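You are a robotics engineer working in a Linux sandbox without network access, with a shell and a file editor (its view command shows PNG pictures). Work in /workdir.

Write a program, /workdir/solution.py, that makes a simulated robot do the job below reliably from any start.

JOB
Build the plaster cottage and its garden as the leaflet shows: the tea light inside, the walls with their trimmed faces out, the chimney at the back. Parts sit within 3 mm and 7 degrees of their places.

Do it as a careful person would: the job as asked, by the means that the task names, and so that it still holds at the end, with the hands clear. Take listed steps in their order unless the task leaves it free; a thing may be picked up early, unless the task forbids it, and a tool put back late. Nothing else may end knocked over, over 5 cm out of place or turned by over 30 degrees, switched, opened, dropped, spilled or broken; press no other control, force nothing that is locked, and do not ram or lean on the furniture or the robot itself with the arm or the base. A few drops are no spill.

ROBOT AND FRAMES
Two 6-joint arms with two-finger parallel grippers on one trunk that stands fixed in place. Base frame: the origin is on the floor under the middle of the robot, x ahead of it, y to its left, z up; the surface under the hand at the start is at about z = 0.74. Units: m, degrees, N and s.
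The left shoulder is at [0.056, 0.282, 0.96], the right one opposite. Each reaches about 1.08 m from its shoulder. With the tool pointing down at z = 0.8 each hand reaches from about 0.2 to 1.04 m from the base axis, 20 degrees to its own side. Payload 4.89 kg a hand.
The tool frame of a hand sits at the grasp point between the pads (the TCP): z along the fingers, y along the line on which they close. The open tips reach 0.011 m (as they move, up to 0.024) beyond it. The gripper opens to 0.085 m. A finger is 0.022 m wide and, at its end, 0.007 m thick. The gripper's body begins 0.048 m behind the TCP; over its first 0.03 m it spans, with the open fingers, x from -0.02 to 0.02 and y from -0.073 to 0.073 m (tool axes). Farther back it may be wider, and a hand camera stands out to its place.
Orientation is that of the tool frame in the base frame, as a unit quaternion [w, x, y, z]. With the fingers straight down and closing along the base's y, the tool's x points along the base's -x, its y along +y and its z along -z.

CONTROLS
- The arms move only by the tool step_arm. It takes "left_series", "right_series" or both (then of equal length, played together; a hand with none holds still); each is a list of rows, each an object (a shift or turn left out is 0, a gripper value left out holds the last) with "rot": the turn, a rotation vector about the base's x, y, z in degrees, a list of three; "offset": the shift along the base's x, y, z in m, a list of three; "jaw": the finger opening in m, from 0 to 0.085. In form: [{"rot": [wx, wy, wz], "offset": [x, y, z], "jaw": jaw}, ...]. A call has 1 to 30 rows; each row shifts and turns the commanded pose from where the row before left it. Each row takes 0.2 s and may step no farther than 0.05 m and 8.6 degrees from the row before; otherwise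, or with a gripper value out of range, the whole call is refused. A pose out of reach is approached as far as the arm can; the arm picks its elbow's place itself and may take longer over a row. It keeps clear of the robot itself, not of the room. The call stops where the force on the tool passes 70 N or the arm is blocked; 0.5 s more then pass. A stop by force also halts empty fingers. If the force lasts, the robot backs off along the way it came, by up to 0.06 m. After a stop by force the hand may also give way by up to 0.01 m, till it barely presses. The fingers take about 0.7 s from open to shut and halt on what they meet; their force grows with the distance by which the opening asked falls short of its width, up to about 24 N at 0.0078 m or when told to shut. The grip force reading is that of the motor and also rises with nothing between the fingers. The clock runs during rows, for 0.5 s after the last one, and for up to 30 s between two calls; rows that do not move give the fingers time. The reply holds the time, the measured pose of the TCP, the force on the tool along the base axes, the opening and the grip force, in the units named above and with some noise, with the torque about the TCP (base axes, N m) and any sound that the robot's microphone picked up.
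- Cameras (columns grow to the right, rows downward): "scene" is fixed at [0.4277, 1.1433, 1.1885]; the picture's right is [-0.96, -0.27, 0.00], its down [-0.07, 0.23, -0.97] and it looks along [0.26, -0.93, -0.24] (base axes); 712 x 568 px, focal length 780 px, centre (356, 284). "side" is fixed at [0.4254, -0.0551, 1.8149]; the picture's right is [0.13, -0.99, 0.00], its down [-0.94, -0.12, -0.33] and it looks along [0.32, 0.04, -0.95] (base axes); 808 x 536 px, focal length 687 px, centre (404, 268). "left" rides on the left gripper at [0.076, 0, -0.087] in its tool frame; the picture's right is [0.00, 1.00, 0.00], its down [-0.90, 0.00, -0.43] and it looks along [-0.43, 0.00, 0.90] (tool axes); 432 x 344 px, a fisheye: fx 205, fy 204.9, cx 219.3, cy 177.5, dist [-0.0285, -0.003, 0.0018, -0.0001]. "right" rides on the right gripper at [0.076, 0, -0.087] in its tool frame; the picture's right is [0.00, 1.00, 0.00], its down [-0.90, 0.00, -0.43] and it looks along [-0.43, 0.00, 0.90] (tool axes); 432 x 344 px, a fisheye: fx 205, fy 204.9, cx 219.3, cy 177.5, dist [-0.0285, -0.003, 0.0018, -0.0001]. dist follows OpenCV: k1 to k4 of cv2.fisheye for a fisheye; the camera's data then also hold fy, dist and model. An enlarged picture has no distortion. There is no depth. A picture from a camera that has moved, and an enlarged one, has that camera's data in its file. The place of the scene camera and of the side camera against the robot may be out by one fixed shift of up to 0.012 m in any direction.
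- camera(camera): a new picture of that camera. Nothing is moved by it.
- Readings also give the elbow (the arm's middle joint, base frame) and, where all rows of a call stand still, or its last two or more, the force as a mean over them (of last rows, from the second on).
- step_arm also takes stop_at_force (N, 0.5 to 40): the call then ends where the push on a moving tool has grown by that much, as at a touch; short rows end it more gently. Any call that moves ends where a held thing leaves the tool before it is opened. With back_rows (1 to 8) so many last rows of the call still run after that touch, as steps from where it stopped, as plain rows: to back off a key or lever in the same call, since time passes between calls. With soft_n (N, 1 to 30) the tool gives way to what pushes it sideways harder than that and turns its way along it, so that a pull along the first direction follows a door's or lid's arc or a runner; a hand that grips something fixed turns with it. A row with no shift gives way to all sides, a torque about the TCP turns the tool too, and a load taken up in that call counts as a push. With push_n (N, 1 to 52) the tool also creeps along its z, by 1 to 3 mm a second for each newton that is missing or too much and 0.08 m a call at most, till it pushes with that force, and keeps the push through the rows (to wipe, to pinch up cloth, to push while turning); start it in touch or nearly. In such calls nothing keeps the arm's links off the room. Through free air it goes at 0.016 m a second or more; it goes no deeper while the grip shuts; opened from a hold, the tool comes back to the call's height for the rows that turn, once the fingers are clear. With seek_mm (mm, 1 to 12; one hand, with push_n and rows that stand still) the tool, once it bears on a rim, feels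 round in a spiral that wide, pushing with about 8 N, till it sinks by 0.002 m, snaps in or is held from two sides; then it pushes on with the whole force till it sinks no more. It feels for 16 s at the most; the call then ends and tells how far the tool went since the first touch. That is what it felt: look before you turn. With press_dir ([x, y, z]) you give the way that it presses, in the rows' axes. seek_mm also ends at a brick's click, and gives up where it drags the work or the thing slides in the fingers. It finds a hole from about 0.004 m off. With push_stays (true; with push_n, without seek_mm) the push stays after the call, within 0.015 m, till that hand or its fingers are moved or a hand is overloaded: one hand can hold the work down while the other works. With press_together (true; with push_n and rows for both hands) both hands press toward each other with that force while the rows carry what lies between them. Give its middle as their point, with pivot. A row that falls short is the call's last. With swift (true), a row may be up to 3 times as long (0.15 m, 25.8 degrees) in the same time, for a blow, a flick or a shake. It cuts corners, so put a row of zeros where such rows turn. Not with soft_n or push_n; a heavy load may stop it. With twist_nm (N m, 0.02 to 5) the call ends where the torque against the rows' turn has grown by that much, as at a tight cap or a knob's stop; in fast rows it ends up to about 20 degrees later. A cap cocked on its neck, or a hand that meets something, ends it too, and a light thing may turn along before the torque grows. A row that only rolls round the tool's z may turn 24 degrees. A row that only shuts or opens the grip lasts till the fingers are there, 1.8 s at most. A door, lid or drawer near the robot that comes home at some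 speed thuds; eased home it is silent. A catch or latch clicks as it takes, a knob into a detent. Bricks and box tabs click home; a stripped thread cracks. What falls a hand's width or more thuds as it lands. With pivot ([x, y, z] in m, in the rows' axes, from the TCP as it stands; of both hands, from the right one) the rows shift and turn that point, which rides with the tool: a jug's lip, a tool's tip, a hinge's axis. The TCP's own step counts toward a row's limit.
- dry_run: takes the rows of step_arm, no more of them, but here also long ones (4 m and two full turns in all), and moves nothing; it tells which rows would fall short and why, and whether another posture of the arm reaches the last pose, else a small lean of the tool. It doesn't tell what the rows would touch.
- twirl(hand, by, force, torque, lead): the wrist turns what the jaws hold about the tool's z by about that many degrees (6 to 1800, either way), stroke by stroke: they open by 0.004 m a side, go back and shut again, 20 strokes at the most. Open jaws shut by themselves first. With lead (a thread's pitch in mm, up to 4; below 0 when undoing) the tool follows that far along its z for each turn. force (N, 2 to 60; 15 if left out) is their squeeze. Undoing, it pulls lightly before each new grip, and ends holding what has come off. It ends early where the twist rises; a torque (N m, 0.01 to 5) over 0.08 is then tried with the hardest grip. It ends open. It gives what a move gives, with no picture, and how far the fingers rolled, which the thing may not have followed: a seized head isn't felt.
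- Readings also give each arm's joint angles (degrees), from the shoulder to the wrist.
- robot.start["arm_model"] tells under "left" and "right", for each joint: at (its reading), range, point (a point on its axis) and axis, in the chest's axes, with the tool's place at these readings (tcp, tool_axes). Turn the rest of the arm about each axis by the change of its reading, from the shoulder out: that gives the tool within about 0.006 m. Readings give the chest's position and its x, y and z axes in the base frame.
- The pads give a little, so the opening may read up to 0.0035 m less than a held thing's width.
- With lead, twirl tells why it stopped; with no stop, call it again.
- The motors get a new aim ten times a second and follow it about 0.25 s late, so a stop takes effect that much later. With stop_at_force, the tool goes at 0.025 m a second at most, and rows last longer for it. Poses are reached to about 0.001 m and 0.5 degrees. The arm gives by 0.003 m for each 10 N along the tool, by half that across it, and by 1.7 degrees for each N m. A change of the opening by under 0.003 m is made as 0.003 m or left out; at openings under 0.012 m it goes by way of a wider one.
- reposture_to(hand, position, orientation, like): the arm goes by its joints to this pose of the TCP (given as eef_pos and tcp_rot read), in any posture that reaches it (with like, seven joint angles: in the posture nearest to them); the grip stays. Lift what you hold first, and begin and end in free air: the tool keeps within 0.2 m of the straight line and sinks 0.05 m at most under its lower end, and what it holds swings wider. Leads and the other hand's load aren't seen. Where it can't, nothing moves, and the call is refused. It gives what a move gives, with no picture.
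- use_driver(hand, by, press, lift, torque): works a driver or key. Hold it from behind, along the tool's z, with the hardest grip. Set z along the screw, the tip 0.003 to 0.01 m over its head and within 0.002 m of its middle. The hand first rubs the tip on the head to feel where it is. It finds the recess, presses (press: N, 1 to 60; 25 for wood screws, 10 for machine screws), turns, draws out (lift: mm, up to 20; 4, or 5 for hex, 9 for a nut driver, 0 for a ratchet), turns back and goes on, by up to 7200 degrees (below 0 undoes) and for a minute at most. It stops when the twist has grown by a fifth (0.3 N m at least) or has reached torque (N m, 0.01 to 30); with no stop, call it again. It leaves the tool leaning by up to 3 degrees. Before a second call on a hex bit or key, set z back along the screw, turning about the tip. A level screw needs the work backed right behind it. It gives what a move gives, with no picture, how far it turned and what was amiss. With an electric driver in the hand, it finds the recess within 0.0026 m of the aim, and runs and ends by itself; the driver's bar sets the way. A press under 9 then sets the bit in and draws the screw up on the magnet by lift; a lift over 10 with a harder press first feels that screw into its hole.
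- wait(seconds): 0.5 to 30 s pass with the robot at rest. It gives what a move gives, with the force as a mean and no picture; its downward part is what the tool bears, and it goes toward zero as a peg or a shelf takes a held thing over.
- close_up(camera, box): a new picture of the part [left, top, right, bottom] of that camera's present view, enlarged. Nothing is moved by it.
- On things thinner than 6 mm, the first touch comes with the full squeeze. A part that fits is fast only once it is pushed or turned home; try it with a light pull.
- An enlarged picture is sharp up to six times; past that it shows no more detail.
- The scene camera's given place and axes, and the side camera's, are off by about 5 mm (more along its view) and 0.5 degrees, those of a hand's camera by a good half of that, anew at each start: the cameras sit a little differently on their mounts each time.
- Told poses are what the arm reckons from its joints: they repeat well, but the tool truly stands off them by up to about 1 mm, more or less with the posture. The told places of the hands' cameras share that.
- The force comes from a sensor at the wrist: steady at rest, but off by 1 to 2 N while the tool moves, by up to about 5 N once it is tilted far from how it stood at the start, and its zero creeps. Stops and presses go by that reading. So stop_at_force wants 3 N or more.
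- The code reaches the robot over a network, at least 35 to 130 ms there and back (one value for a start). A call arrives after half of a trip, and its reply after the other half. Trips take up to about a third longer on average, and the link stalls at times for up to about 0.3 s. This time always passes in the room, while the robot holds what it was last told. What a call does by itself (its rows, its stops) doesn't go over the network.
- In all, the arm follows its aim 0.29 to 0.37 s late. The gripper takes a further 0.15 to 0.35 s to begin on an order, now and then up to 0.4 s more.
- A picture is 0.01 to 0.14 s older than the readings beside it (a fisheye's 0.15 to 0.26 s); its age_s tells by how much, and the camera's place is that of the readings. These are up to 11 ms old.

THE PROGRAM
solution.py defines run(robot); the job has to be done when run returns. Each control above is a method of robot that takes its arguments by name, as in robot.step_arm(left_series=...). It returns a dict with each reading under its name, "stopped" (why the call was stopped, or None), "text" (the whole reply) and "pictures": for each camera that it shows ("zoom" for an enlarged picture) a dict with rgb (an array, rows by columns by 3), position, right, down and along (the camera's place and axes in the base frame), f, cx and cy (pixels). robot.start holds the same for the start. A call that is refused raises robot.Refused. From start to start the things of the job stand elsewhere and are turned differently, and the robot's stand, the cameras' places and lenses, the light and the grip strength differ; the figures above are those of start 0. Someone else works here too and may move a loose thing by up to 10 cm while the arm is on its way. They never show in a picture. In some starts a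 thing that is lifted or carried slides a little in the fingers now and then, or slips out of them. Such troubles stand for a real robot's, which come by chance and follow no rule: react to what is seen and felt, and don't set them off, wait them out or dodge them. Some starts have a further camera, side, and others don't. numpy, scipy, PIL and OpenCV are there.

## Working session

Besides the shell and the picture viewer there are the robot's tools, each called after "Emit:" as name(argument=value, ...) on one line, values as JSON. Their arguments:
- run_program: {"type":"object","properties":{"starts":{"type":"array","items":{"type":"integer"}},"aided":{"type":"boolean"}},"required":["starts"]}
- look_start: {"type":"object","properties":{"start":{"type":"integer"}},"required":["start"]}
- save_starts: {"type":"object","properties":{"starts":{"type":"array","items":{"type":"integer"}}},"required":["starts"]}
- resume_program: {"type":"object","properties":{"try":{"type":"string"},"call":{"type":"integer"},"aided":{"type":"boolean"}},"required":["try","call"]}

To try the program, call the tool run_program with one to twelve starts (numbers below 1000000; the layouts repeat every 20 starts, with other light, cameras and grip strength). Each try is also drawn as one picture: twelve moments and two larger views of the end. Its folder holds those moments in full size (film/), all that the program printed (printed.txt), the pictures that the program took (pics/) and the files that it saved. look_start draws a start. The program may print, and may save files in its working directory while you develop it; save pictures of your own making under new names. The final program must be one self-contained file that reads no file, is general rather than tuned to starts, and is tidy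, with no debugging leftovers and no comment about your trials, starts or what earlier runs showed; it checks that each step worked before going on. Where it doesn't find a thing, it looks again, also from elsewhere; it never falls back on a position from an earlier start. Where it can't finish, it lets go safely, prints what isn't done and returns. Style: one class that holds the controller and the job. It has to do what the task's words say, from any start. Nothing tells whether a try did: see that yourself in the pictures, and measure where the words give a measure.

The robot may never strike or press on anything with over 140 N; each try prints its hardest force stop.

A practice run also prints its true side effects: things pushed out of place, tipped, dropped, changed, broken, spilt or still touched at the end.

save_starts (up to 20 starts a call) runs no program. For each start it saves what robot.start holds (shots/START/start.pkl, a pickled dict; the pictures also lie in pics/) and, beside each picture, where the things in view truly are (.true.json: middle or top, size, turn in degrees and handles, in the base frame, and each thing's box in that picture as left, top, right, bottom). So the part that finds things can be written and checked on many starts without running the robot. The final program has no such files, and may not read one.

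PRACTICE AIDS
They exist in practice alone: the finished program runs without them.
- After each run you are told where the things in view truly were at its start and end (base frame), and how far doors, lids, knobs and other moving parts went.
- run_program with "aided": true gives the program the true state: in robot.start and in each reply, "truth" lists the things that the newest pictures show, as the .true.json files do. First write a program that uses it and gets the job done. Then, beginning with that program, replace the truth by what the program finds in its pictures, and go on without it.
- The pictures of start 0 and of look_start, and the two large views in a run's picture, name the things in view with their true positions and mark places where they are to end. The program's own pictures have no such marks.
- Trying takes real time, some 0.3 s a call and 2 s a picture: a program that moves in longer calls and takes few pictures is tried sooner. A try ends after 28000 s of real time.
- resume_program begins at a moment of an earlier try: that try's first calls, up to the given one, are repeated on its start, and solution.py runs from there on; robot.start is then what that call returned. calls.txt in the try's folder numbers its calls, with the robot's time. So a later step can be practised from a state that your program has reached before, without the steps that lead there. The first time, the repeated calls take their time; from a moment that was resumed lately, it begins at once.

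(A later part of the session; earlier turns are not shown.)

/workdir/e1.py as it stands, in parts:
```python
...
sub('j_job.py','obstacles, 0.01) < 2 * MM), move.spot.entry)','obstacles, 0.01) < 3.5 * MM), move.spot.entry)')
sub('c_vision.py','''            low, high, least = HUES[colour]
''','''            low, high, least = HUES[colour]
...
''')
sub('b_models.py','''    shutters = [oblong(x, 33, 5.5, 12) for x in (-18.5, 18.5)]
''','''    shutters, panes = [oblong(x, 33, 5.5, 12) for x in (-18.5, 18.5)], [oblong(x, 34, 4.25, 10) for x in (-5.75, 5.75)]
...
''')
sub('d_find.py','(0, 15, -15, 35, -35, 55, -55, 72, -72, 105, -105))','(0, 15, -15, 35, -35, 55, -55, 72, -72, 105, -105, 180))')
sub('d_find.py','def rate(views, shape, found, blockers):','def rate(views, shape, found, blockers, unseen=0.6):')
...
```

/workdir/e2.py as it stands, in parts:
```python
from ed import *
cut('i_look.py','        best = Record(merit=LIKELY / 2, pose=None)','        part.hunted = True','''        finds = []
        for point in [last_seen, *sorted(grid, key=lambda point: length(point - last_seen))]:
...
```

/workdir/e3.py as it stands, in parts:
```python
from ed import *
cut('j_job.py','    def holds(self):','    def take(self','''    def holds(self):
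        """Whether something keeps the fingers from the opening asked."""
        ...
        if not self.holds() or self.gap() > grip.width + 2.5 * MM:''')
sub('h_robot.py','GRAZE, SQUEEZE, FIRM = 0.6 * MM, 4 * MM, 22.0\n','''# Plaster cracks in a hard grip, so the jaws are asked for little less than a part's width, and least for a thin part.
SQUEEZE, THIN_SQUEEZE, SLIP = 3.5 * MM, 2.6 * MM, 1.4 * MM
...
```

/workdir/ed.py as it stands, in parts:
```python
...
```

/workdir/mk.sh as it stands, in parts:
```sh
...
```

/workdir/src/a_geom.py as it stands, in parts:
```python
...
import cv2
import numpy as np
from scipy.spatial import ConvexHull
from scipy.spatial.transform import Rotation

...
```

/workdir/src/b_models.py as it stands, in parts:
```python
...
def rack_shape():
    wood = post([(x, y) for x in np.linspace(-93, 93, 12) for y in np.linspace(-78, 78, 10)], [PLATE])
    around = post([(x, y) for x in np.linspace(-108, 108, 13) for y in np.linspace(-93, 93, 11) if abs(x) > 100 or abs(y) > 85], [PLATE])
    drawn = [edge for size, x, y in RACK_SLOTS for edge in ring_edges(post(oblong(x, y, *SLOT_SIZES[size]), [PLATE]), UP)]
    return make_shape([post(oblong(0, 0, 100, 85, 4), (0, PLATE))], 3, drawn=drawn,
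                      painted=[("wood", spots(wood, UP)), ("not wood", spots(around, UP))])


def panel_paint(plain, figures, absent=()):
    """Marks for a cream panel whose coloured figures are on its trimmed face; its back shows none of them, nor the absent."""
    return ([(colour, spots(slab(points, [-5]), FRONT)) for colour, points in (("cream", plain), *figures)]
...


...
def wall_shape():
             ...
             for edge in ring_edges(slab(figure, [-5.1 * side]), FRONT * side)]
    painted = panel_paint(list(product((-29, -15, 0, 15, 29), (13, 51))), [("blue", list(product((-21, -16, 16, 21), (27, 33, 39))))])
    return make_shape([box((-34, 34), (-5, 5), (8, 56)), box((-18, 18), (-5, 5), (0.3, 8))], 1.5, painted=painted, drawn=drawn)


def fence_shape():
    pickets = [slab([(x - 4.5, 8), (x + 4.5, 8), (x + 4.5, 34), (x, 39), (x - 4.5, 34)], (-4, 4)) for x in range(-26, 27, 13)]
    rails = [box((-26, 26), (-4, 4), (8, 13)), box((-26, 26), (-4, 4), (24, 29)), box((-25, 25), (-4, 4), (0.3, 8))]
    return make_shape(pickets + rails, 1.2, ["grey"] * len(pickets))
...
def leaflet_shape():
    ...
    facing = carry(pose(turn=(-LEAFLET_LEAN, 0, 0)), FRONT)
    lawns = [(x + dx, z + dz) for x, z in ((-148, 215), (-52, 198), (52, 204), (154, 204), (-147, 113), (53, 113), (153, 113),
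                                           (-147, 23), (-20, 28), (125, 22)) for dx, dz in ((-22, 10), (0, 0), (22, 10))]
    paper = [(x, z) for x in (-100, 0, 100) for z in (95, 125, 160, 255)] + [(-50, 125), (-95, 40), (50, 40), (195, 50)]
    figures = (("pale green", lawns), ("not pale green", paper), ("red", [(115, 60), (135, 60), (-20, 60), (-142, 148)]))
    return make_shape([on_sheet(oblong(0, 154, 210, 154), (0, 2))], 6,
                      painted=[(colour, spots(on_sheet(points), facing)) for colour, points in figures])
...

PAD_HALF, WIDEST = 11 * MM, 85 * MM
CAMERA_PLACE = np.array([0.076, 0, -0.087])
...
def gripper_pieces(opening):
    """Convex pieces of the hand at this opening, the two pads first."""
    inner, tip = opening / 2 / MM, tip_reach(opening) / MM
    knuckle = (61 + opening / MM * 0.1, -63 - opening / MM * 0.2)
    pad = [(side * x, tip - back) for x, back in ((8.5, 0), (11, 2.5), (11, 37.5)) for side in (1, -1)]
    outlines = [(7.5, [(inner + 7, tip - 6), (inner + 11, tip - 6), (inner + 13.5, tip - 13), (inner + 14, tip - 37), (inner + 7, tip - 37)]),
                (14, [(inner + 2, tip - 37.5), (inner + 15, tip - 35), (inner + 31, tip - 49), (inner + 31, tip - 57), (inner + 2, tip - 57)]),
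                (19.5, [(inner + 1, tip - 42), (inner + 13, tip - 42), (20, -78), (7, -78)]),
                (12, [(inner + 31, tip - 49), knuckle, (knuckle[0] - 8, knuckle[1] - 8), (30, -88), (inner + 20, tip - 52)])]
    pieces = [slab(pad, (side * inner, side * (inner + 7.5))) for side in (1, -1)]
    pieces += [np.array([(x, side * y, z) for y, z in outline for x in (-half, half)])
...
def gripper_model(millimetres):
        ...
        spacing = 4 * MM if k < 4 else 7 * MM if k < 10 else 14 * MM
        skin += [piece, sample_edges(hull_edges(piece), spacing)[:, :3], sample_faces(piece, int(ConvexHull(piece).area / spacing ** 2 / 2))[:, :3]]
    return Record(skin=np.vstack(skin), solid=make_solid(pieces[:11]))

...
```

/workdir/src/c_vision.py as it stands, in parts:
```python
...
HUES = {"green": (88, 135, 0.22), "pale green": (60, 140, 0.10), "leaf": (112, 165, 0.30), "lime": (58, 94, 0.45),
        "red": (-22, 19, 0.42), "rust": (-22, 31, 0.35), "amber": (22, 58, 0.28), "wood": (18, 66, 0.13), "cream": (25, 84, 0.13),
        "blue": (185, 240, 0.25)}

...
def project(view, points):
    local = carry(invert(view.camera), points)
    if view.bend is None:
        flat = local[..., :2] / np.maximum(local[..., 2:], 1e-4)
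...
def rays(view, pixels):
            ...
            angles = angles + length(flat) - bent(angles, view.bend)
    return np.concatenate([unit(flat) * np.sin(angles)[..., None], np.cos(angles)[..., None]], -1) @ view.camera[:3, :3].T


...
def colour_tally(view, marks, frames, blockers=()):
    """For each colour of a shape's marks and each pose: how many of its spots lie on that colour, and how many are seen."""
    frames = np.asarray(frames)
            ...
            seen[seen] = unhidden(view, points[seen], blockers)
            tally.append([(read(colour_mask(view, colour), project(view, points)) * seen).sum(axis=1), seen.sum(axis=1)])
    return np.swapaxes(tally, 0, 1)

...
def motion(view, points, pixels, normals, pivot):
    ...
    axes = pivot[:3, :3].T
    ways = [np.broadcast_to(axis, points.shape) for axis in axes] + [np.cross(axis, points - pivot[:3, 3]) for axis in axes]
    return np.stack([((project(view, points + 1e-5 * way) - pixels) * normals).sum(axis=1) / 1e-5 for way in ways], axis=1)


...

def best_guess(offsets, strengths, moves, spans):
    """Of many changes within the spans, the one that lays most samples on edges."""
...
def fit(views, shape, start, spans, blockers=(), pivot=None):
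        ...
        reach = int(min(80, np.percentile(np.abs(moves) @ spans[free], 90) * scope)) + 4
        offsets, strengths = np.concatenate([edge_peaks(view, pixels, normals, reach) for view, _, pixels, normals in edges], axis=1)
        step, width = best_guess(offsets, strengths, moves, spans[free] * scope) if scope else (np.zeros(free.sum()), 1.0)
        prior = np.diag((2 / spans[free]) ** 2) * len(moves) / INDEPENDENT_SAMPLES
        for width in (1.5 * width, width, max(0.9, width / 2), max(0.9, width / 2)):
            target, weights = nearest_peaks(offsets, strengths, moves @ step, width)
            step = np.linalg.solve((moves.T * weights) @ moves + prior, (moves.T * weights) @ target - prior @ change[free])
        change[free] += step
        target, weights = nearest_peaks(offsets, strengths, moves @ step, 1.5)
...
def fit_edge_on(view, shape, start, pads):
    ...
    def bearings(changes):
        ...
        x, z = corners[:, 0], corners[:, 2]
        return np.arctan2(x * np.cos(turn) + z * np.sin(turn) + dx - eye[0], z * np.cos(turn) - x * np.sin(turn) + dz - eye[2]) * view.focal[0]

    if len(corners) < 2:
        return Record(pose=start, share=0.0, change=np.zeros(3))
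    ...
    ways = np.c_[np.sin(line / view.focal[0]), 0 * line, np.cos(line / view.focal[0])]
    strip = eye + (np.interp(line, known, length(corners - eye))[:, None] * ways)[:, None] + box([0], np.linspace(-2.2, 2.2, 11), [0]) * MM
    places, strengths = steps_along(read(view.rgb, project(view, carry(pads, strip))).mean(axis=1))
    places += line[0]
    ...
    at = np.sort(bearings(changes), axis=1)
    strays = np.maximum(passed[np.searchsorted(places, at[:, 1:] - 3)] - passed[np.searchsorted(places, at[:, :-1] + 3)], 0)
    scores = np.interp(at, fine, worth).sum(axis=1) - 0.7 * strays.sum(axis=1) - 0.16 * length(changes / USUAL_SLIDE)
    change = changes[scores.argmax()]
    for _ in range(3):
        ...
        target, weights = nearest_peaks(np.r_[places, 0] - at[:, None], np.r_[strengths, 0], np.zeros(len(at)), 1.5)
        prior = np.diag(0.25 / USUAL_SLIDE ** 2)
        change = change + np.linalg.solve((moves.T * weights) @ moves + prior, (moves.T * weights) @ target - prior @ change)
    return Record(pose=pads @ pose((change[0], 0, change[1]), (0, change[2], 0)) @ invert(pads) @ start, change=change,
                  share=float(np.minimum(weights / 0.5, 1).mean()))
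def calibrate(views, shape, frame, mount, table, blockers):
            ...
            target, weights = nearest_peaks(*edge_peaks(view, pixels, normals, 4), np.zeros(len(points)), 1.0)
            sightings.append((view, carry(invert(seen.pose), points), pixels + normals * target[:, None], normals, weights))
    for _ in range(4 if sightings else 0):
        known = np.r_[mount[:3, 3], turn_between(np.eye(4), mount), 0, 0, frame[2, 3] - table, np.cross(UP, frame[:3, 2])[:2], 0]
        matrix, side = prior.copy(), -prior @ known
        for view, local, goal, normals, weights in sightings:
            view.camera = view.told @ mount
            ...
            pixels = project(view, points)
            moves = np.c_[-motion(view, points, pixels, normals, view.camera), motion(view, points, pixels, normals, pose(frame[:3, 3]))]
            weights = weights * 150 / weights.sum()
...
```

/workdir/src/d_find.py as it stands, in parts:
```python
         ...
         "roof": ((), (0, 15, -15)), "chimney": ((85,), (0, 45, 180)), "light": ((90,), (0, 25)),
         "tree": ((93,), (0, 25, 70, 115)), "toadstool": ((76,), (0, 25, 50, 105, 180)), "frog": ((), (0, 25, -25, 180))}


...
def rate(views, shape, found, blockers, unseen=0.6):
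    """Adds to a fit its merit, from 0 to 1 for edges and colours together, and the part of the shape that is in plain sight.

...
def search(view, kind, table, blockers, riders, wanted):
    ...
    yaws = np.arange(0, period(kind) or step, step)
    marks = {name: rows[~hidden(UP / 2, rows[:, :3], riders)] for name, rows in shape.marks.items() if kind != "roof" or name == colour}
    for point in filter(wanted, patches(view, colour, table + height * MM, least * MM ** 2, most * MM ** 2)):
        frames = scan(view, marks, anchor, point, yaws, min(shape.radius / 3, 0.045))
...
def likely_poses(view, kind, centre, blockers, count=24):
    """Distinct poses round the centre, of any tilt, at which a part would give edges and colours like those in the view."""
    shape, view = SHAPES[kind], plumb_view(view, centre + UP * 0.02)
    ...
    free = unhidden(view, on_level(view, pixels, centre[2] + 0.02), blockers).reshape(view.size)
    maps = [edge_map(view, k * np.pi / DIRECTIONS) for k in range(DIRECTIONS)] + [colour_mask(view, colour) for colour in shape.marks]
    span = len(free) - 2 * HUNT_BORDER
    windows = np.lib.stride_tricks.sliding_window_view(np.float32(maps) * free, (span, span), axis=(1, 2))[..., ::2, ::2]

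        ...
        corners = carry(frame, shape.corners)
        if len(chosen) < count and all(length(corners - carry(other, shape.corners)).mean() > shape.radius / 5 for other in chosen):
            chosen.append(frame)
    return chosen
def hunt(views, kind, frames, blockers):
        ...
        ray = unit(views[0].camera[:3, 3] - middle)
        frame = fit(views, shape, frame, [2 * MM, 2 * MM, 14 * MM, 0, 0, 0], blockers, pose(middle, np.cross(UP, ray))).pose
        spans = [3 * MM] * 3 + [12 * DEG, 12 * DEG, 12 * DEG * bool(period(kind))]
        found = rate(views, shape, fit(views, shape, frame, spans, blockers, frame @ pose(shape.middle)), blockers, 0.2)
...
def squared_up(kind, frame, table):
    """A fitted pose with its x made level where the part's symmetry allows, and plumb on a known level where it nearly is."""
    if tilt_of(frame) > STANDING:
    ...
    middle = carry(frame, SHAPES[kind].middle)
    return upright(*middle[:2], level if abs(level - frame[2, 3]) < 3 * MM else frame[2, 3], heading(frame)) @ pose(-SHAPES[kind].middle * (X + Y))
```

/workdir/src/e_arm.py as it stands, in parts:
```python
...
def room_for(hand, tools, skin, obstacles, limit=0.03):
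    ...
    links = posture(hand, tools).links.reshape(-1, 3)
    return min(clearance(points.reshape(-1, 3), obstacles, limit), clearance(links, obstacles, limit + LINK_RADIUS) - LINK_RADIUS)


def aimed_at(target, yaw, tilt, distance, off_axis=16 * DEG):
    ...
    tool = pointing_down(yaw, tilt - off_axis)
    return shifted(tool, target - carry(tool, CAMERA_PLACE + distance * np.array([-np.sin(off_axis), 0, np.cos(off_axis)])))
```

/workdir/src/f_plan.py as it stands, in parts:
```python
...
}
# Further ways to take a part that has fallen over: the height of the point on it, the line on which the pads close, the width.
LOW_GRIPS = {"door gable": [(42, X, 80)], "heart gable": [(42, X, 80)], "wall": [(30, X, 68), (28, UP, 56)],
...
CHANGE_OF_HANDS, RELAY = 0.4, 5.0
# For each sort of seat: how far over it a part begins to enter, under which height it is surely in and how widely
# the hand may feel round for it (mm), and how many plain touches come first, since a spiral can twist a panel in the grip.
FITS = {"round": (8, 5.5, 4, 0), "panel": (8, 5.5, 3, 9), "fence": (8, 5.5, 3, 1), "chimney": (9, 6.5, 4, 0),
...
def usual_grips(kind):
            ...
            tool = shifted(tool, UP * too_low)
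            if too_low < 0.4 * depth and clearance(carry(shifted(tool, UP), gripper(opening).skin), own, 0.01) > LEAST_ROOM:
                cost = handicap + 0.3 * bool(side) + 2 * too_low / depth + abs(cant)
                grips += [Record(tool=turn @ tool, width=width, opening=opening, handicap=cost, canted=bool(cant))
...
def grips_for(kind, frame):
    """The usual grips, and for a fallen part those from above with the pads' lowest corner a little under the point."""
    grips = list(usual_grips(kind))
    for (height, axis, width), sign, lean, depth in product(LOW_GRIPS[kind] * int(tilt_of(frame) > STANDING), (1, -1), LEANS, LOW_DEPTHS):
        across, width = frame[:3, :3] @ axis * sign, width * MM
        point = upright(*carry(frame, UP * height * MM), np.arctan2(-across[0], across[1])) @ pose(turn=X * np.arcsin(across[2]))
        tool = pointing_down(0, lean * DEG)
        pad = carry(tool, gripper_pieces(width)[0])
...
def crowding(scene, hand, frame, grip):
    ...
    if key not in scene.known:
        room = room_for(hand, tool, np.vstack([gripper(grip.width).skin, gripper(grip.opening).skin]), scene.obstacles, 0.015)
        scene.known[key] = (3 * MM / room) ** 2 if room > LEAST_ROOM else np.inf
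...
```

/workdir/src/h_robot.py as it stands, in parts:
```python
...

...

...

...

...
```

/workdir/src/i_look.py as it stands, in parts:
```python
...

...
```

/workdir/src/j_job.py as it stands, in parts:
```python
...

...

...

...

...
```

```bash
cd /workdir && cp solution.py tmp/before.py && python3 - <<'E'
from ed import *
f='b_models.py'
sub(f,'''    around = post([(x, y) for x in np.linspace(-108, 108, 13) for y in np.linspace(-93, 93, 11) if abs(x) > 100 or abs(y) > 85], [PLATE])
    drawn = [edge for size, x, y in RACK_SLOTS for edge in ring_edges(post(oblong(x, y, *SLOT_SIZES[size]), [PLATE]), UP)]
''','''    around = post([(x, y) for x in np.linspace(-108, 108, 13) for y in np.linspace(-93, 93, 11)
                   if abs(x) > 100 or abs(y) > 85], [PLATE])
    drawn = [edge for size, x, y in RACK_SLOTS
             for edge in ring_edges(post(oblong(x, y, *SLOT_SIZES[size]), [PLATE]), UP)]
''')
sub(f,'''"""Marks for a cream panel whose coloured figures are on its trimmed face; its back shows none of them, nor the absent."""''',
'''"""Marks for a cream panel with coloured figures on its trimmed face; its back shows none, nor the absent ones."""''')
sub(f,'''    painted = panel_paint(list(product((-29, -15, 0, 15, 29), (13, 51))), [("blue", list(product((-21, -16, 16, 21), (27, 33, 39))))])
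    return make_shape([box((-34, 34), (-5, 5), (8, 56)), box((-18, 18), (-5, 5), (0.3, 8))], 1.5, painted=painted, drawn=drawn)
''','''    painted = panel_paint(list(product((-29, -15, 0, 15, 29), (13, 51))),
                          [("blue", list(product((-21, -16, 16, 21), (27, 33, 39))))])
    return make_shape([box((-34, 34), (-5, 5), (8, 56)), box((-18, 18), (-5, 5), (0.3, 8))], 1.5,
                      painted=painted, drawn=drawn)
''')
sub(f,'''(x - 4.5, 34)], (-4, 4)) for x in range(-26, 27, 13)]''','''(x - 4.5, 34)], (-4, 4))
               for x in range(-26, 27, 13)]''')
sub(f,'''    lawns = [(x + dx, z + dz) for x, z in ((-148, 215), (-52, 198), (52, 204), (154, 204), (-147, 113), (53, 113), (153, 113),
                                           (-147, 23), (-20, 28), (125, 22)) for dx, dz in ((-22, 10), (0, 0), (22, 10))]
''','''    drawings = [(-148, 215), (-52, 198), (52, 204), (154, 204), (-147, 113), (53, 113), (153, 113),
                (-147, 23), (-20, 28), (125, 22)]
    lawns = [(x + dx, z + dz) for x, z in drawings for dx, dz in ((-22, 10), (0, 0), (22, 10))]
''')
sub(f,'''    figures = (("pale green", lawns), ("not pale green", paper), ("red", [(115, 60), (135, 60), (-20, 60), (-142, 148)]))
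''','''    roofs = [(115, 60), (135, 60), (-20, 60), (-142, 148)]
    figures = (("pale green", lawns), ("not pale green", paper), ("red", roofs))
''')
sub(f,'''    outlines = [(7.5, [(inner + 7, tip - 6), (inner + 11, tip - 6), (inner + 13.5, tip - 13), (inner + 14, tip - 37), (inner + 7, tip - 37)]),
                (14, [(inner + 2, tip - 37.5), (inner + 15, tip - 35), (inner + 31, tip - 49), (inner + 31, tip - 57), (inner + 2, tip - 57)]),
                (19.5, [(inner + 1, tip - 42), (inner + 13, tip - 42), (20, -78), (7, -78)]),
                (12, [(inner + 31, tip - 49), knuckle, (knuckle[0] - 8, knuckle[1] - 8), (30, -88), (inner + 20, tip - 52)])]
''','''    outlines = [(7.5, from_tip((7, 6), (11, 6), (13.5, 13), (14, 37), (7, 37))),
                (14, from_tip((2, 37.5), (15, 35), (31, 49), (31, 57), (2, 57))),
                (19.5, from_tip((1, 42), (13, 42)) + [(20, -78), (7, -78)]),
                (12, from_tip((31, 49)) + [knuckle, (knuckle[0] - 8, knuckle[1] - 8), (30, -88)] + from_tip((20, 52)))]
''')
sub(f,'''    inner, tip = opening / 2 / MM, tip_reach(opening) / MM
''','''    inner, tip = opening / 2 / MM, tip_reach(opening) / MM

    def from_tip(*corners):
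        return [(inner + out, tip - back) for out, back in corners]

''')
sub(f,'''        skin += [piece, sample_edges(hull_edges(piece), spacing)[:, :3], sample_faces(piece, int(ConvexHull(piece).area / spacing ** 2 / 2))[:, :3]]
''','''        count = int(ConvexHull(piece).area / spacing ** 2 / 2)
        skin += [piece, sample_edges(hull_edges(piece), spacing)[:, :3], sample_faces(piece, count)[:, :3]]
''')
sub(f,'PAD_HALF, WIDEST = 11 * MM, 85 * MM','WIDEST = 85 * MM')
f='c_vision.py'
sub(f,'''(18, 66, 0.13), "cream": (25, 84, 0.13),
        "blue"''','''(18, 66, 0.13),
        "cream": (25, 84, 0.13), "blue"''')
sub(f,'''    return np.concatenate([unit(flat) * np.sin(angles)[..., None], np.cos(angles)[..., None]], -1) @ view.camera[:3, :3].T
''','''    local = np.concatenate([unit(flat) * np.sin(angles)[..., None], np.cos(angles)[..., None]], -1)
    return local @ view.camera[:3, :3].T
''')
sub(f,'''"""For each colour of a shape's marks and each pose: how many of its spots lie on that colour, and how many are seen."""''',
'''"""For each colour of a shape's marks and each pose: how many spots lie on that colour, and how many are seen."""''')
sub(f,'''            tally.append([(read(colour_mask(view, colour), project(view, points)) * seen).sum(axis=1), seen.sum(axis=1)])
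''','''            hits = read(colour_mask(view, colour), project(view, points)) * seen
            tally.append([hits.sum(axis=1), seen.sum(axis=1)])
''')
sub(f,'''    ways = [np.broadcast_to(axis, points.shape) for axis in axes] + [np.cross(axis, points - pivot[:3, 3]) for axis in axes]
    return np.stack([((project(view, points + 1e-5 * way) - pixels) * normals).sum(axis=1) / 1e-5 for way in ways], axis=1)
''','''    ways = [*axes] + [np.cross(axis, points - pivot[:3, 3]) for axis in axes]
    moved = np.stack([project(view, points + 1e-5 * way) for way in ways], axis=1)
    return ((moved - pixels[:, None]) * normals[:, None]).sum(axis=2) / 1e-5
''')
sub(f,'''        offsets, strengths = np.concatenate([edge_peaks(view, pixels, normals, reach) for view, _, pixels, normals in edges], axis=1)
        step, width = best_guess(offsets, strengths, moves, spans[free] * scope) if scope else (np.zeros(free.sum()), 1.0)
''','''        peaks = [edge_peaks(view, pixels, normals, reach) for view, _, pixels, normals in edges]
        offsets, strengths = np.concatenate(peaks, axis=1)
        step, width = np.zeros(free.sum()), 1.0
        if scope:
            step, width = best_guess(offsets, strengths, moves, spans[free] * scope)
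''')
sub(f,'''            step = np.linalg.solve((moves.T * weights) @ moves + prior, (moves.T * weights) @ target - prior @ change[free])
''','''            step = best_step(moves, target, weights, prior, change[free])
''')
sub(f,'''def best_guess(''','''def best_step(moves, target, weights, prior, change):
    """The step that best moves the samples to their targets, while the prior keeps the whole change small."""
    return np.linalg.solve((moves.T * weights) @ moves + prior, (moves.T * weights) @ target - prior @ change)


def best_guess(''')
sub(f,'''        return np.arctan2(x * np.cos(turn) + z * np.sin(turn) + dx - eye[0], z * np.cos(turn) - x * np.sin(turn) + dz - eye[2]) * view.focal[0]
''','''        return np.arctan2(x * np.cos(turn) + z * np.sin(turn) + dx - eye[0],
                          z * np.cos(turn) - x * np.sin(turn) + dz - eye[2]) * view.focal[0]
''')
sub(f,'''    strip = eye + (np.interp(line, known, length(corners - eye))[:, None] * ways)[:, None] + box([0], np.linspace(-2.2, 2.2, 11), [0]) * MM
''','''    distances = np.interp(line, known, length(corners - eye))
    strip = eye + (distances[:, None] * ways)[:, None] + box([0], np.linspace(-2.2, 2.2, 11), [0]) * MM
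''')
sub(f,'''    strays = np.maximum(passed[np.searchsorted(places, at[:, 1:] - 3)] - passed[np.searchsorted(places, at[:, :-1] + 3)], 0)
    scores = np.interp(at, fine, worth).sum(axis=1) - 0.7 * strays.sum(axis=1) - 0.16 * length(changes / USUAL_SLIDE)
''','''    strays = passed[np.searchsorted(places, at[:, 1:] - 3)] - passed[np.searchsorted(places, at[:, :-1] + 3)]
    scores = (np.interp(at, fine, worth).sum(axis=1) - 0.7 * np.maximum(strays, 0).sum(axis=1)
              - 0.16 * length(changes / USUAL_SLIDE))
''')
sub(f,'''        prior = np.diag(0.25 / USUAL_SLIDE ** 2)
        change = change + np.linalg.solve((moves.T * weights) @ moves + prior, (moves.T * weights) @ target - prior @ change)
''','''        change = change + best_step(moves, target, weights, np.diag(0.25 / USUAL_SLIDE ** 2), change)
''')
sub(f,'''            sightings.append((view, carry(invert(seen.pose), points), pixels + normals * target[:, None], normals, weights))
''','''            goal = pixels + normals * target[:, None]
            sightings.append((view, carry(invert(seen.pose), points), goal, normals, weights))
''')
sub(f,'''        known = np.r_[mount[:3, 3], turn_between(np.eye(4), mount), 0, 0, frame[2, 3] - table, np.cross(UP, frame[:3, 2])[:2], 0]
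''','''        known = np.r_[mount[:3, 3], turn_between(np.eye(4), mount),
                      0, 0, frame[2, 3] - table, np.cross(UP, frame[:3, 2])[:2], 0]
''')
sub(f,'''view.camera), motion(view, points, pixels, normals, pose(frame[:3, 3]))]''','''view.camera),
                          motion(view, points, pixels, normals, pose(frame[:3, 3]))]''')
f='d_find.py'
sub(f,'''(0, 25, 50, 105, 180)), "frog": ''','''(0, 25, 50, 105, 180)),
         "frog": ''')
sub(f,'''"""Adds to a fit its merit, from 0 to 1 for edges and colours together, and the part of the shape that is in plain sight.''',
'''"""Adds to a fit its merit (0 to 1, edges and colours together) and the part of the shape that is in plain sight.''')
sub(f,'''for name, rows in shape.marks.items() if kind != "roof" or name == colour}''','''for name, rows in shape.marks.items()
             if kind != "roof" or name == colour}''')
sub(f,'''"""Distinct poses round the centre, of any tilt, at which a part would give edges and colours like those in the view."""''',
'''"""Distinct poses round the centre, of any tilt, at which a part would give the view's edges and colours."""''')
sub(f,'''    maps = [edge_map(view, k * np.pi / DIRECTIONS) for k in range(DIRECTIONS)] + [colour_mask(view, colour) for colour in shape.marks]
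''','''    maps = [edge_map(view, k * np.pi / DIRECTIONS) for k in range(DIRECTIONS)]
    maps += [colour_mask(view, colour) for colour in shape.marks]
''')
sub(f,'''    windows = np.lib.stride_tricks.sliding_window_view(''','''    windows = sliding_window_view(''')
sub('a_geom.py','import numpy as np\n','import numpy as np\nfrom numpy.lib.stride_tricks import sliding_window_view\n')
sub(f,'''        if len(chosen) < count and all(length(corners - carry(other, shape.corners)).mean() > shape.radius / 5 for other in chosen):
''','''        apart = (length(corners - carry(other, shape.corners)).mean() > shape.radius / 5 for other in chosen)
        if len(chosen) < count and all(apart):
''')
sub(f,'''        frame = fit(views, shape, frame, [2 * MM, 2 * MM, 14 * MM, 0, 0, 0], blockers, pose(middle, np.cross(UP, ray))).pose
''','''        along_ray = pose(middle, np.cross(UP, ray))
        frame = fit(views, shape, frame, [2 * MM, 2 * MM, 14 * MM, 0, 0, 0], blockers, along_ray).pose
''')
sub(f,'''"""A fitted pose with its x made level where the part's symmetry allows, and plumb on a known level where it nearly is."""''',
'''"""A fitted pose with its x made level where symmetry allows, and plumb on a known level where it nearly is."""''')
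sub(f,'''    return upright(*middle[:2], level if abs(level - frame[2, 3]) < 3 * MM else frame[2, 3], heading(frame)) @ pose(-SHAPES[kind].middle * (X + Y))
''','''    height = level if abs(level - frame[2, 3]) < 3 * MM else frame[2, 3]
    return upright(*middle[:2], height, heading(frame)) @ pose(-SHAPES[kind].middle * (X + Y))
''')
f='e_arm.py'
sub(f,'''obstacles, limit), clearance(links,''','''obstacles, limit),
               clearance(links,''')
sub(f,'''    return shifted(tool, target - carry(tool, CAMERA_PLACE + distance * np.array([-np.sin(off_axis), 0, np.cos(off_axis)])))
''','''    ray = np.array([-np.sin(off_axis), 0, np.cos(off_axis)])
    return shifted(tool, target - carry(tool, CAMERA_PLACE + distance * ray))
''')
f='f_plan.py'
sub(f,'''# Further ways to take a part that has fallen over: the height of the point on it, the line on which the pads close, the width.''',
'''# Further ways to take a fallen part: the height of the point on it, the line on which the pads close, the width.''')
sub(f,'''# For each sort of seat: how far over it a part begins to enter, under which height it is surely in and how widely
# the hand may feel round for it (mm), and how many plain touches come first, since a spiral can twist a panel in the grip.''',
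'''# For each sort of seat: how far over it a part begins to enter, under which height it is surely in, how widely the
# hand may feel round for it (mm), and how many plain touches come first, since a spiral can twist a panel in the grip.''')
sub(f,'''            if too_low < 0.4 * depth and clearance(carry(shifted(tool, UP), gripper(opening).skin), own, 0.01) > LEAST_ROOM:
''','''            skin = carry(shifted(tool, UP), gripper(opening).skin)
            if too_low < 0.4 * depth and clearance(skin, own, 0.01) > LEAST_ROOM:
''')
sub(f,'''    grips = list(usual_grips(kind))
    for (height, axis, width), sign, lean, depth in product(LOW_GRIPS[kind] * int(tilt_of(frame) > STANDING), (1, -1), LEANS, LOW_DEPTHS):
''','''    grips = list(usual_grips(kind))
    if tilt_of(frame) <= STANDING:
        return grips
    for (height, axis, width), sign, lean, depth in product(LOW_GRIPS[kind], (1, -1), LEANS, LOW_DEPTHS):
''')
sub(f,'''        point = upright(*carry(frame, UP * height * MM), np.arctan2(-across[0], across[1])) @ pose(turn=X * np.arcsin(across[2]))
''','''        yaw, cant = np.arctan2(-across[0], across[1]), np.arcsin(across[2])
        point = upright(*carry(frame, UP * height * MM), yaw) @ pose(turn=X * cant)
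''')
sub(f,'''        room = room_for(hand, tool, np.vstack([gripper(grip.width).skin, gripper(grip.opening).skin]), scene.obstacles, 0.015)
''','''        skin = np.vstack([gripper(grip.width).skin, gripper(grip.opening).skin])
        room = room_for(hand, tool, skin, scene.obstacles, 0.015)
''')
sub(f,'''    grips = [grip for grip in grips if abs((start @ grip.tool)[2, 1]) < np.sin(MOST_CANT) and not (grip.canted and spots[0].place)]
''','''    grips = [grip for grip in grips
             if abs((start @ grip.tool)[2, 1]) < np.sin(MOST_CANT) and not (grip.canted and spots[0].place)]
''')
f='h_robot.py'
sub(f,'''(0.67, -0.28), (0.67, -0.05), (0.93, -0.05),
         (0.93, 0.18), (0.67, 0.18)]''','''(0.67, -0.28),
         (0.67, -0.05), (0.93, -0.05), (0.93, 0.18), (0.67, 0.18)]''')
sub(f,'''(1.2, -0.7), (-1.2, 0.7),
                        (0, 0), (4, 0), (-4, 0)])''','''(1.2, -0.7),
                        (-1.2, 0.7), (0, 0), (4, 0), (-4, 0)])''')
sub(f,'''mount=np.eye(4), balance=colour_balance(lens, TABLE, TABLE_TINT), calibrated=False)''','''mount=np.eye(4), calibrated=False,
                                      balance=colour_balance(lens, TABLE, TABLE_TINT))''')
sub(f,'''place=None, lost=True, hunted=False, obstacles=[])''','''place=None, lost=True, hunted=False,
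                       obstacles=[])''')
sub(f,'''            standing = [thing for thing in standing if thing is not self.load.part and thing.support is not self.load.part]
''','''            held = self.load.part
            standing = [thing for thing in standing if thing is not held and thing.support is not held]
''')
sub(f,'''        rows = [{"offset": (end - start)[:3, 3].tolist(), "rot": (turn_between(start, end) / DEG).tolist(), "jaw": self.hand.opening}
                for start, end in zip([self.hand.aim, *tools], tools)]
''','''        rows = [{"offset": (end - start)[:3, 3].tolist(), "rot": (turn_between(start, end) / DEG).tolist(),
                 "jaw": self.hand.opening} for start, end in zip([self.hand.aim, *tools], tools)]
''')
sub(f,'''            self.readings = self.robot.step_arm(**{self.hand.name + "_series": rows[first:first + ROWS_A_CALL]}, **options)
''','''            self.step(rows[first:first + ROWS_A_CALL], **options)
''')
sub(f,'''    def play(self, tools, **options):''','''    def step(self, rows, **options):
        self.readings = self.robot.step_arm(**{self.hand.name + "_series": rows}, **options)

    def play(self, tools, **options):''')
sub('j_job.py','''        self.readings = self.robot.step_arm(**{self.hand.name + "_series": [{"jaw": self.hand.opening}] * 3},
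                                            push_n=7, seek_mm=width, press_dir=[0, 0, -1])
''','''        self.step([{"jaw": self.hand.opening}] * 3, push_n=7, seek_mm=width, press_dir=[0, 0, -1])
''')
sub(f,'''        return np.vstack([gripper(self.load.grip.width).skin, carry(self.load.held, np.vstack([shape.corners, shape.points]))])
''','''        points = carry(self.load.held, np.vstack([shape.corners, shape.points]))
        return np.vstack([gripper(self.load.grip.width).skin, points])
''')
sub(f,'''        skin, obstacles = self.cargo() if self.load else np.vstack([self.cargo(), gripper(WIDEST).skin]), self.obstacles()
''','''        skin = self.cargo() if self.load else np.vstack([self.cargo(), gripper(WIDEST).skin])
        obstacles = self.obstacles()
''')
sub(f,'''"""The pose, or one a little to its side from which the load passes its neighbours better on the way up or down."""''',
'''"""The pose, or one a little to its side from which the load passes its neighbours better going up or down."""''')
sub(f,'''            if posture(name, tools).spare.min() > LEAST_SPARE / 2 and room_for(name, tools, skin, obstacles) >= wanted * share:
''','''            reachable = posture(name, tools).spare.min() > LEAST_SPARE / 2
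            if reachable and room_for(name, tools, skin, obstacles) >= wanted * share:
''')
f='i_look.py'
sub(f,'''        if sum(fit([view], thing.shape, frame, [MM, MM, 0, 0, 0, DEG / 3], self.blockers(thing)).share > 0.6 for view in views) < 3:
''','''        checks = [fit([view], thing.shape, frame, [MM, MM, 0, 0, 0, DEG / 3], self.blockers(thing)) for view in views]
        if sum(found.share > 0.6 for found in checks) < 3:
''')
sub(f,'''self.blockers(), riders, lambda point: self.unexplained(view, point, thing))''','''self.blockers(), riders,
                         lambda point: self.unexplained(view, point, thing))''')
sub(f,'''            if thing is self.rack and thing.pose is not None and length(turn_between(thing.pose, found.pose)) > np.pi / 2:
''','''            if thing is self.rack and thing.pose is not None and found.pose[:3, 0] @ thing.pose[:3, 0] < 0:
''')
sub(f,'''        lost, point = [thing for thing in things if thing.lost], np.array([point[0], max(point[1], self.wall + 0.13), TABLE])
''','''        lost = [thing for thing in things if thing.lost]
        point = np.array([point[0], max(point[1], self.wall + 0.13), TABLE])
''')
sub(f,'''            if found and found.merit > SURE and (thing is self.leaflet or length(found.pose[:3, 3] - point) < 1.2 * TILE_RADIUS):
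                self.settle(thing, found.pose)
            elif found and found.merit > LIKELY:
                signs.append((found, thing, views[wide]))
''','''            if not found or found.merit <= LIKELY:
                continue
            if found.merit > SURE and (thing is self.leaflet or length(found.pose[:3, 3] - point) < 1.2 * TILE_RADIUS):
                self.settle(thing, found.pose)
            else:
                signs.append((found, thing, views[wide]))
''')
sub(f,'''"""Searches the table tile by tile, from where the things were last seen; each unsure sign gets a look of its own."""''',
'''"""Searches the table tile by tile, from where the things were last seen; each unsure sign gets its own look."""''')
sub(f,'''"""The best fit of a lost part, however it may lie, to views of a point from three sides; None if it can't be seen."""''',
'''"""The best fit of a lost part, however it may lie, to views of a point from three sides; None with no view."""''')
sub(f,'''"""Looks ever farther from where a part was last seen; a doubtful find counts only when the whole table has no better."""''',
'''"""Looks ever farther from where a part was last seen; a doubtful find counts only if there is no better."""''')
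sub(f,'''        there = found.share > least and length(found.change[:2]) < 1.6 * shift and (found.merit > LIKELY or least < SURE)
''','''        there = (found.share > least and length(found.change[:2]) < 1.6 * shift
                 and (found.merit > LIKELY or least < SURE))
''')
f='j_job.py'
sub(f,'''        slots += [(self.base, x, y) for kind, x, y, _, _ in PLACES.values() if kind.endswith("gable") and part.kind.endswith("gable")]
''','''        if part.kind.endswith("gable"):
            slots += [(self.base, x, y) for kind, x, y, _, _ in PLACES.values() if kind.endswith("gable")]
''')
sub(f,'''"panel") for support, x, y in slots for yaw in (0, np.pi)]
        return [spot for spot in spots if all(''','''"panel")
                 for support, x, y in slots for yaw in (0, np.pi)]
        return [spot for spot in spots
                if all(''')
sub(f,'''        grid = box(np.arange(self.table.front + radius + 0.01, 0.96, 0.025), np.arange(-0.55, 0.25, 0.025), [TABLE + 5 * MM])
''','''        grid = box(np.arange(self.table.front + radius + 0.01, 0.96, 0.025), np.arange(-0.55, 0.25, 0.025),
                   [TABLE + 5 * MM])
''')
sub(f,'''        return next((height for height in heights if clearance(points + UP * height, obstacles, 0.01) < 3.5 * MM), move.spot.entry)
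''','''        tight = (height for height in heights if clearance(points + UP * height, obstacles, 0.01) < 3.5 * MM)
        return next(tight, move.spot.entry)
''')
sub(f,'''        A seat that guides its part can only leave it too high, which shows from aside; the frog has to be centred by eye.''',
'''        A seat that guides its part can only leave it too high, which shows from aside; the frog is seen from above.''')
E
./mk.sh; grep -n '.\{121,\}' src/*.py | cut -c1-200; grep -n "Setback" src/*.py | cut -c1-170
```

```text
1909 solution.py
src/h_robot.py:28:class Setback(Exception):
src/h_robot.py:74:        return Setback(f"the {thing.kind} isn't where it was")
src/h_robot.py:132:                raise Setback("the arm was " + self.readings["stopped"])
src/h_robot.py:139:        raise Setback("the arm fell short")
src/h_robot.py:215:        raise Setback("no clear way for the hand")
src/i_look.py:168:            raise Setback(f"the {part.kind} can't be found")
src/i_look.py:187:            raise Setback("the base or the rack can't be found")
src/j_job.py:54:            raise Setback(f"no {parts[0].kind} can be reached")
src/j_job.py:106:            raise Setback(f"the {load.part.kind} slipped")
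src/j_job.py:149:                raise Setback(f"the {part.kind} slipped")
src/j_job.py:158:            raise Setback(f"the {part.kind} doesn't go into its place")
src/j_job.py:190:                raise Setback(f"there is no room to set the {part.kind} down")
src/j_job.py:229:        raise Setback("it doesn't come to its place")
src/j_job.py:243:            except (Setback, self.robot.Refused) as setback:
src/j_job.py:267:        except (Setback, self.robot.Refused) as setback:
```

```bash
cd /workdir && python3 - <<'E'
from ed import *
sub('h_robot.py','''class Setback(Exception):
    """A step didn't work out."""


class CottageBuilder:
    def __init__(self, robot):
        self.robot, self.readings = robot, robot.start
''','''class CottageBuilder:
    """The controller and the job. A step that doesn't work out raises RuntimeError, and its part is begun afresh."""

    def __init__(self, robot):
        self.robot, self.readings = robot, robot.start
        self.setbacks = (RuntimeError, ValueError, robot.Refused)
''')
sub('j_job.py','except (Setback, self.robot.Refused) as','except self.setbacks as',0)
for f in ('h_robot.py','i_look.py','j_job.py'): sub(f,'Setback(','RuntimeError(',0)
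E
sed -i "s/raise Setback/raise RuntimeError/" z_spy.py; ./mk.sh; grep -n '.\{121,\}' src/*.py | cut -c1-200; python3 - <<'E'
import sys; sys.path.insert(0,'tmp')
import before as a, solution as b, numpy as np, pickle, glob
for k in a.SHAPES:
    A,B=a.SHAPES[k],b.SHAPES[k]
    assert np.allclose(A.points,B.points) and all(np.allclose(A.marks[c],B.marks[c]) for c in A.marks),k
for w in (0.008,0.03,0.085): assert np.allclose(a.gripper(w).skin,b.gripper(w).skin)
for k in a.GRIPS:
    for t in (0,1.57):
        F=a.pose((.7,0,.74),(t,0,0)); ga,gb=a.grips_for(k,F),b.grips_for(k,F); assert len(ga)==len(gb) and all(np.allclose(x.tool,y.tool) for x,y in zip(ga,gb)),k
import cv2
n=0
for f in sorted(glob.glob('runs/040_start45/v*.pkl'))[::4]:
    p=pickle.load(open(f,'rb')); p['rgb']=cv2.imdecode(p['rgb'],1); R=[]
    for m in (a,b):
        v=m.make_view(p,p['mount'],p['balance']); v.fingers=(p['tool'],m.gripper(p['jaw']).solid,.002); r=[]
        for kind,T,_ in p['things'][:8]:
            g=m.judge(v,kind,T,.003,.05,[]); r+=[*g.pose.ravel(),g.merit]
        if p['held'] and p['held'][0] in m.PANELS:
            g=m.fit_edge_on(v,m.SHAPES[p['held'][0]],p['tool']@p['held'][1],p['tool']); r+=[*g.pose.ravel(),g.share]
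        R.append(r)
    assert np.allclose(*R,atol=1e-7),f; n+=1
print('same',n)
E
```

```text
1908 solution.py
same 32
```

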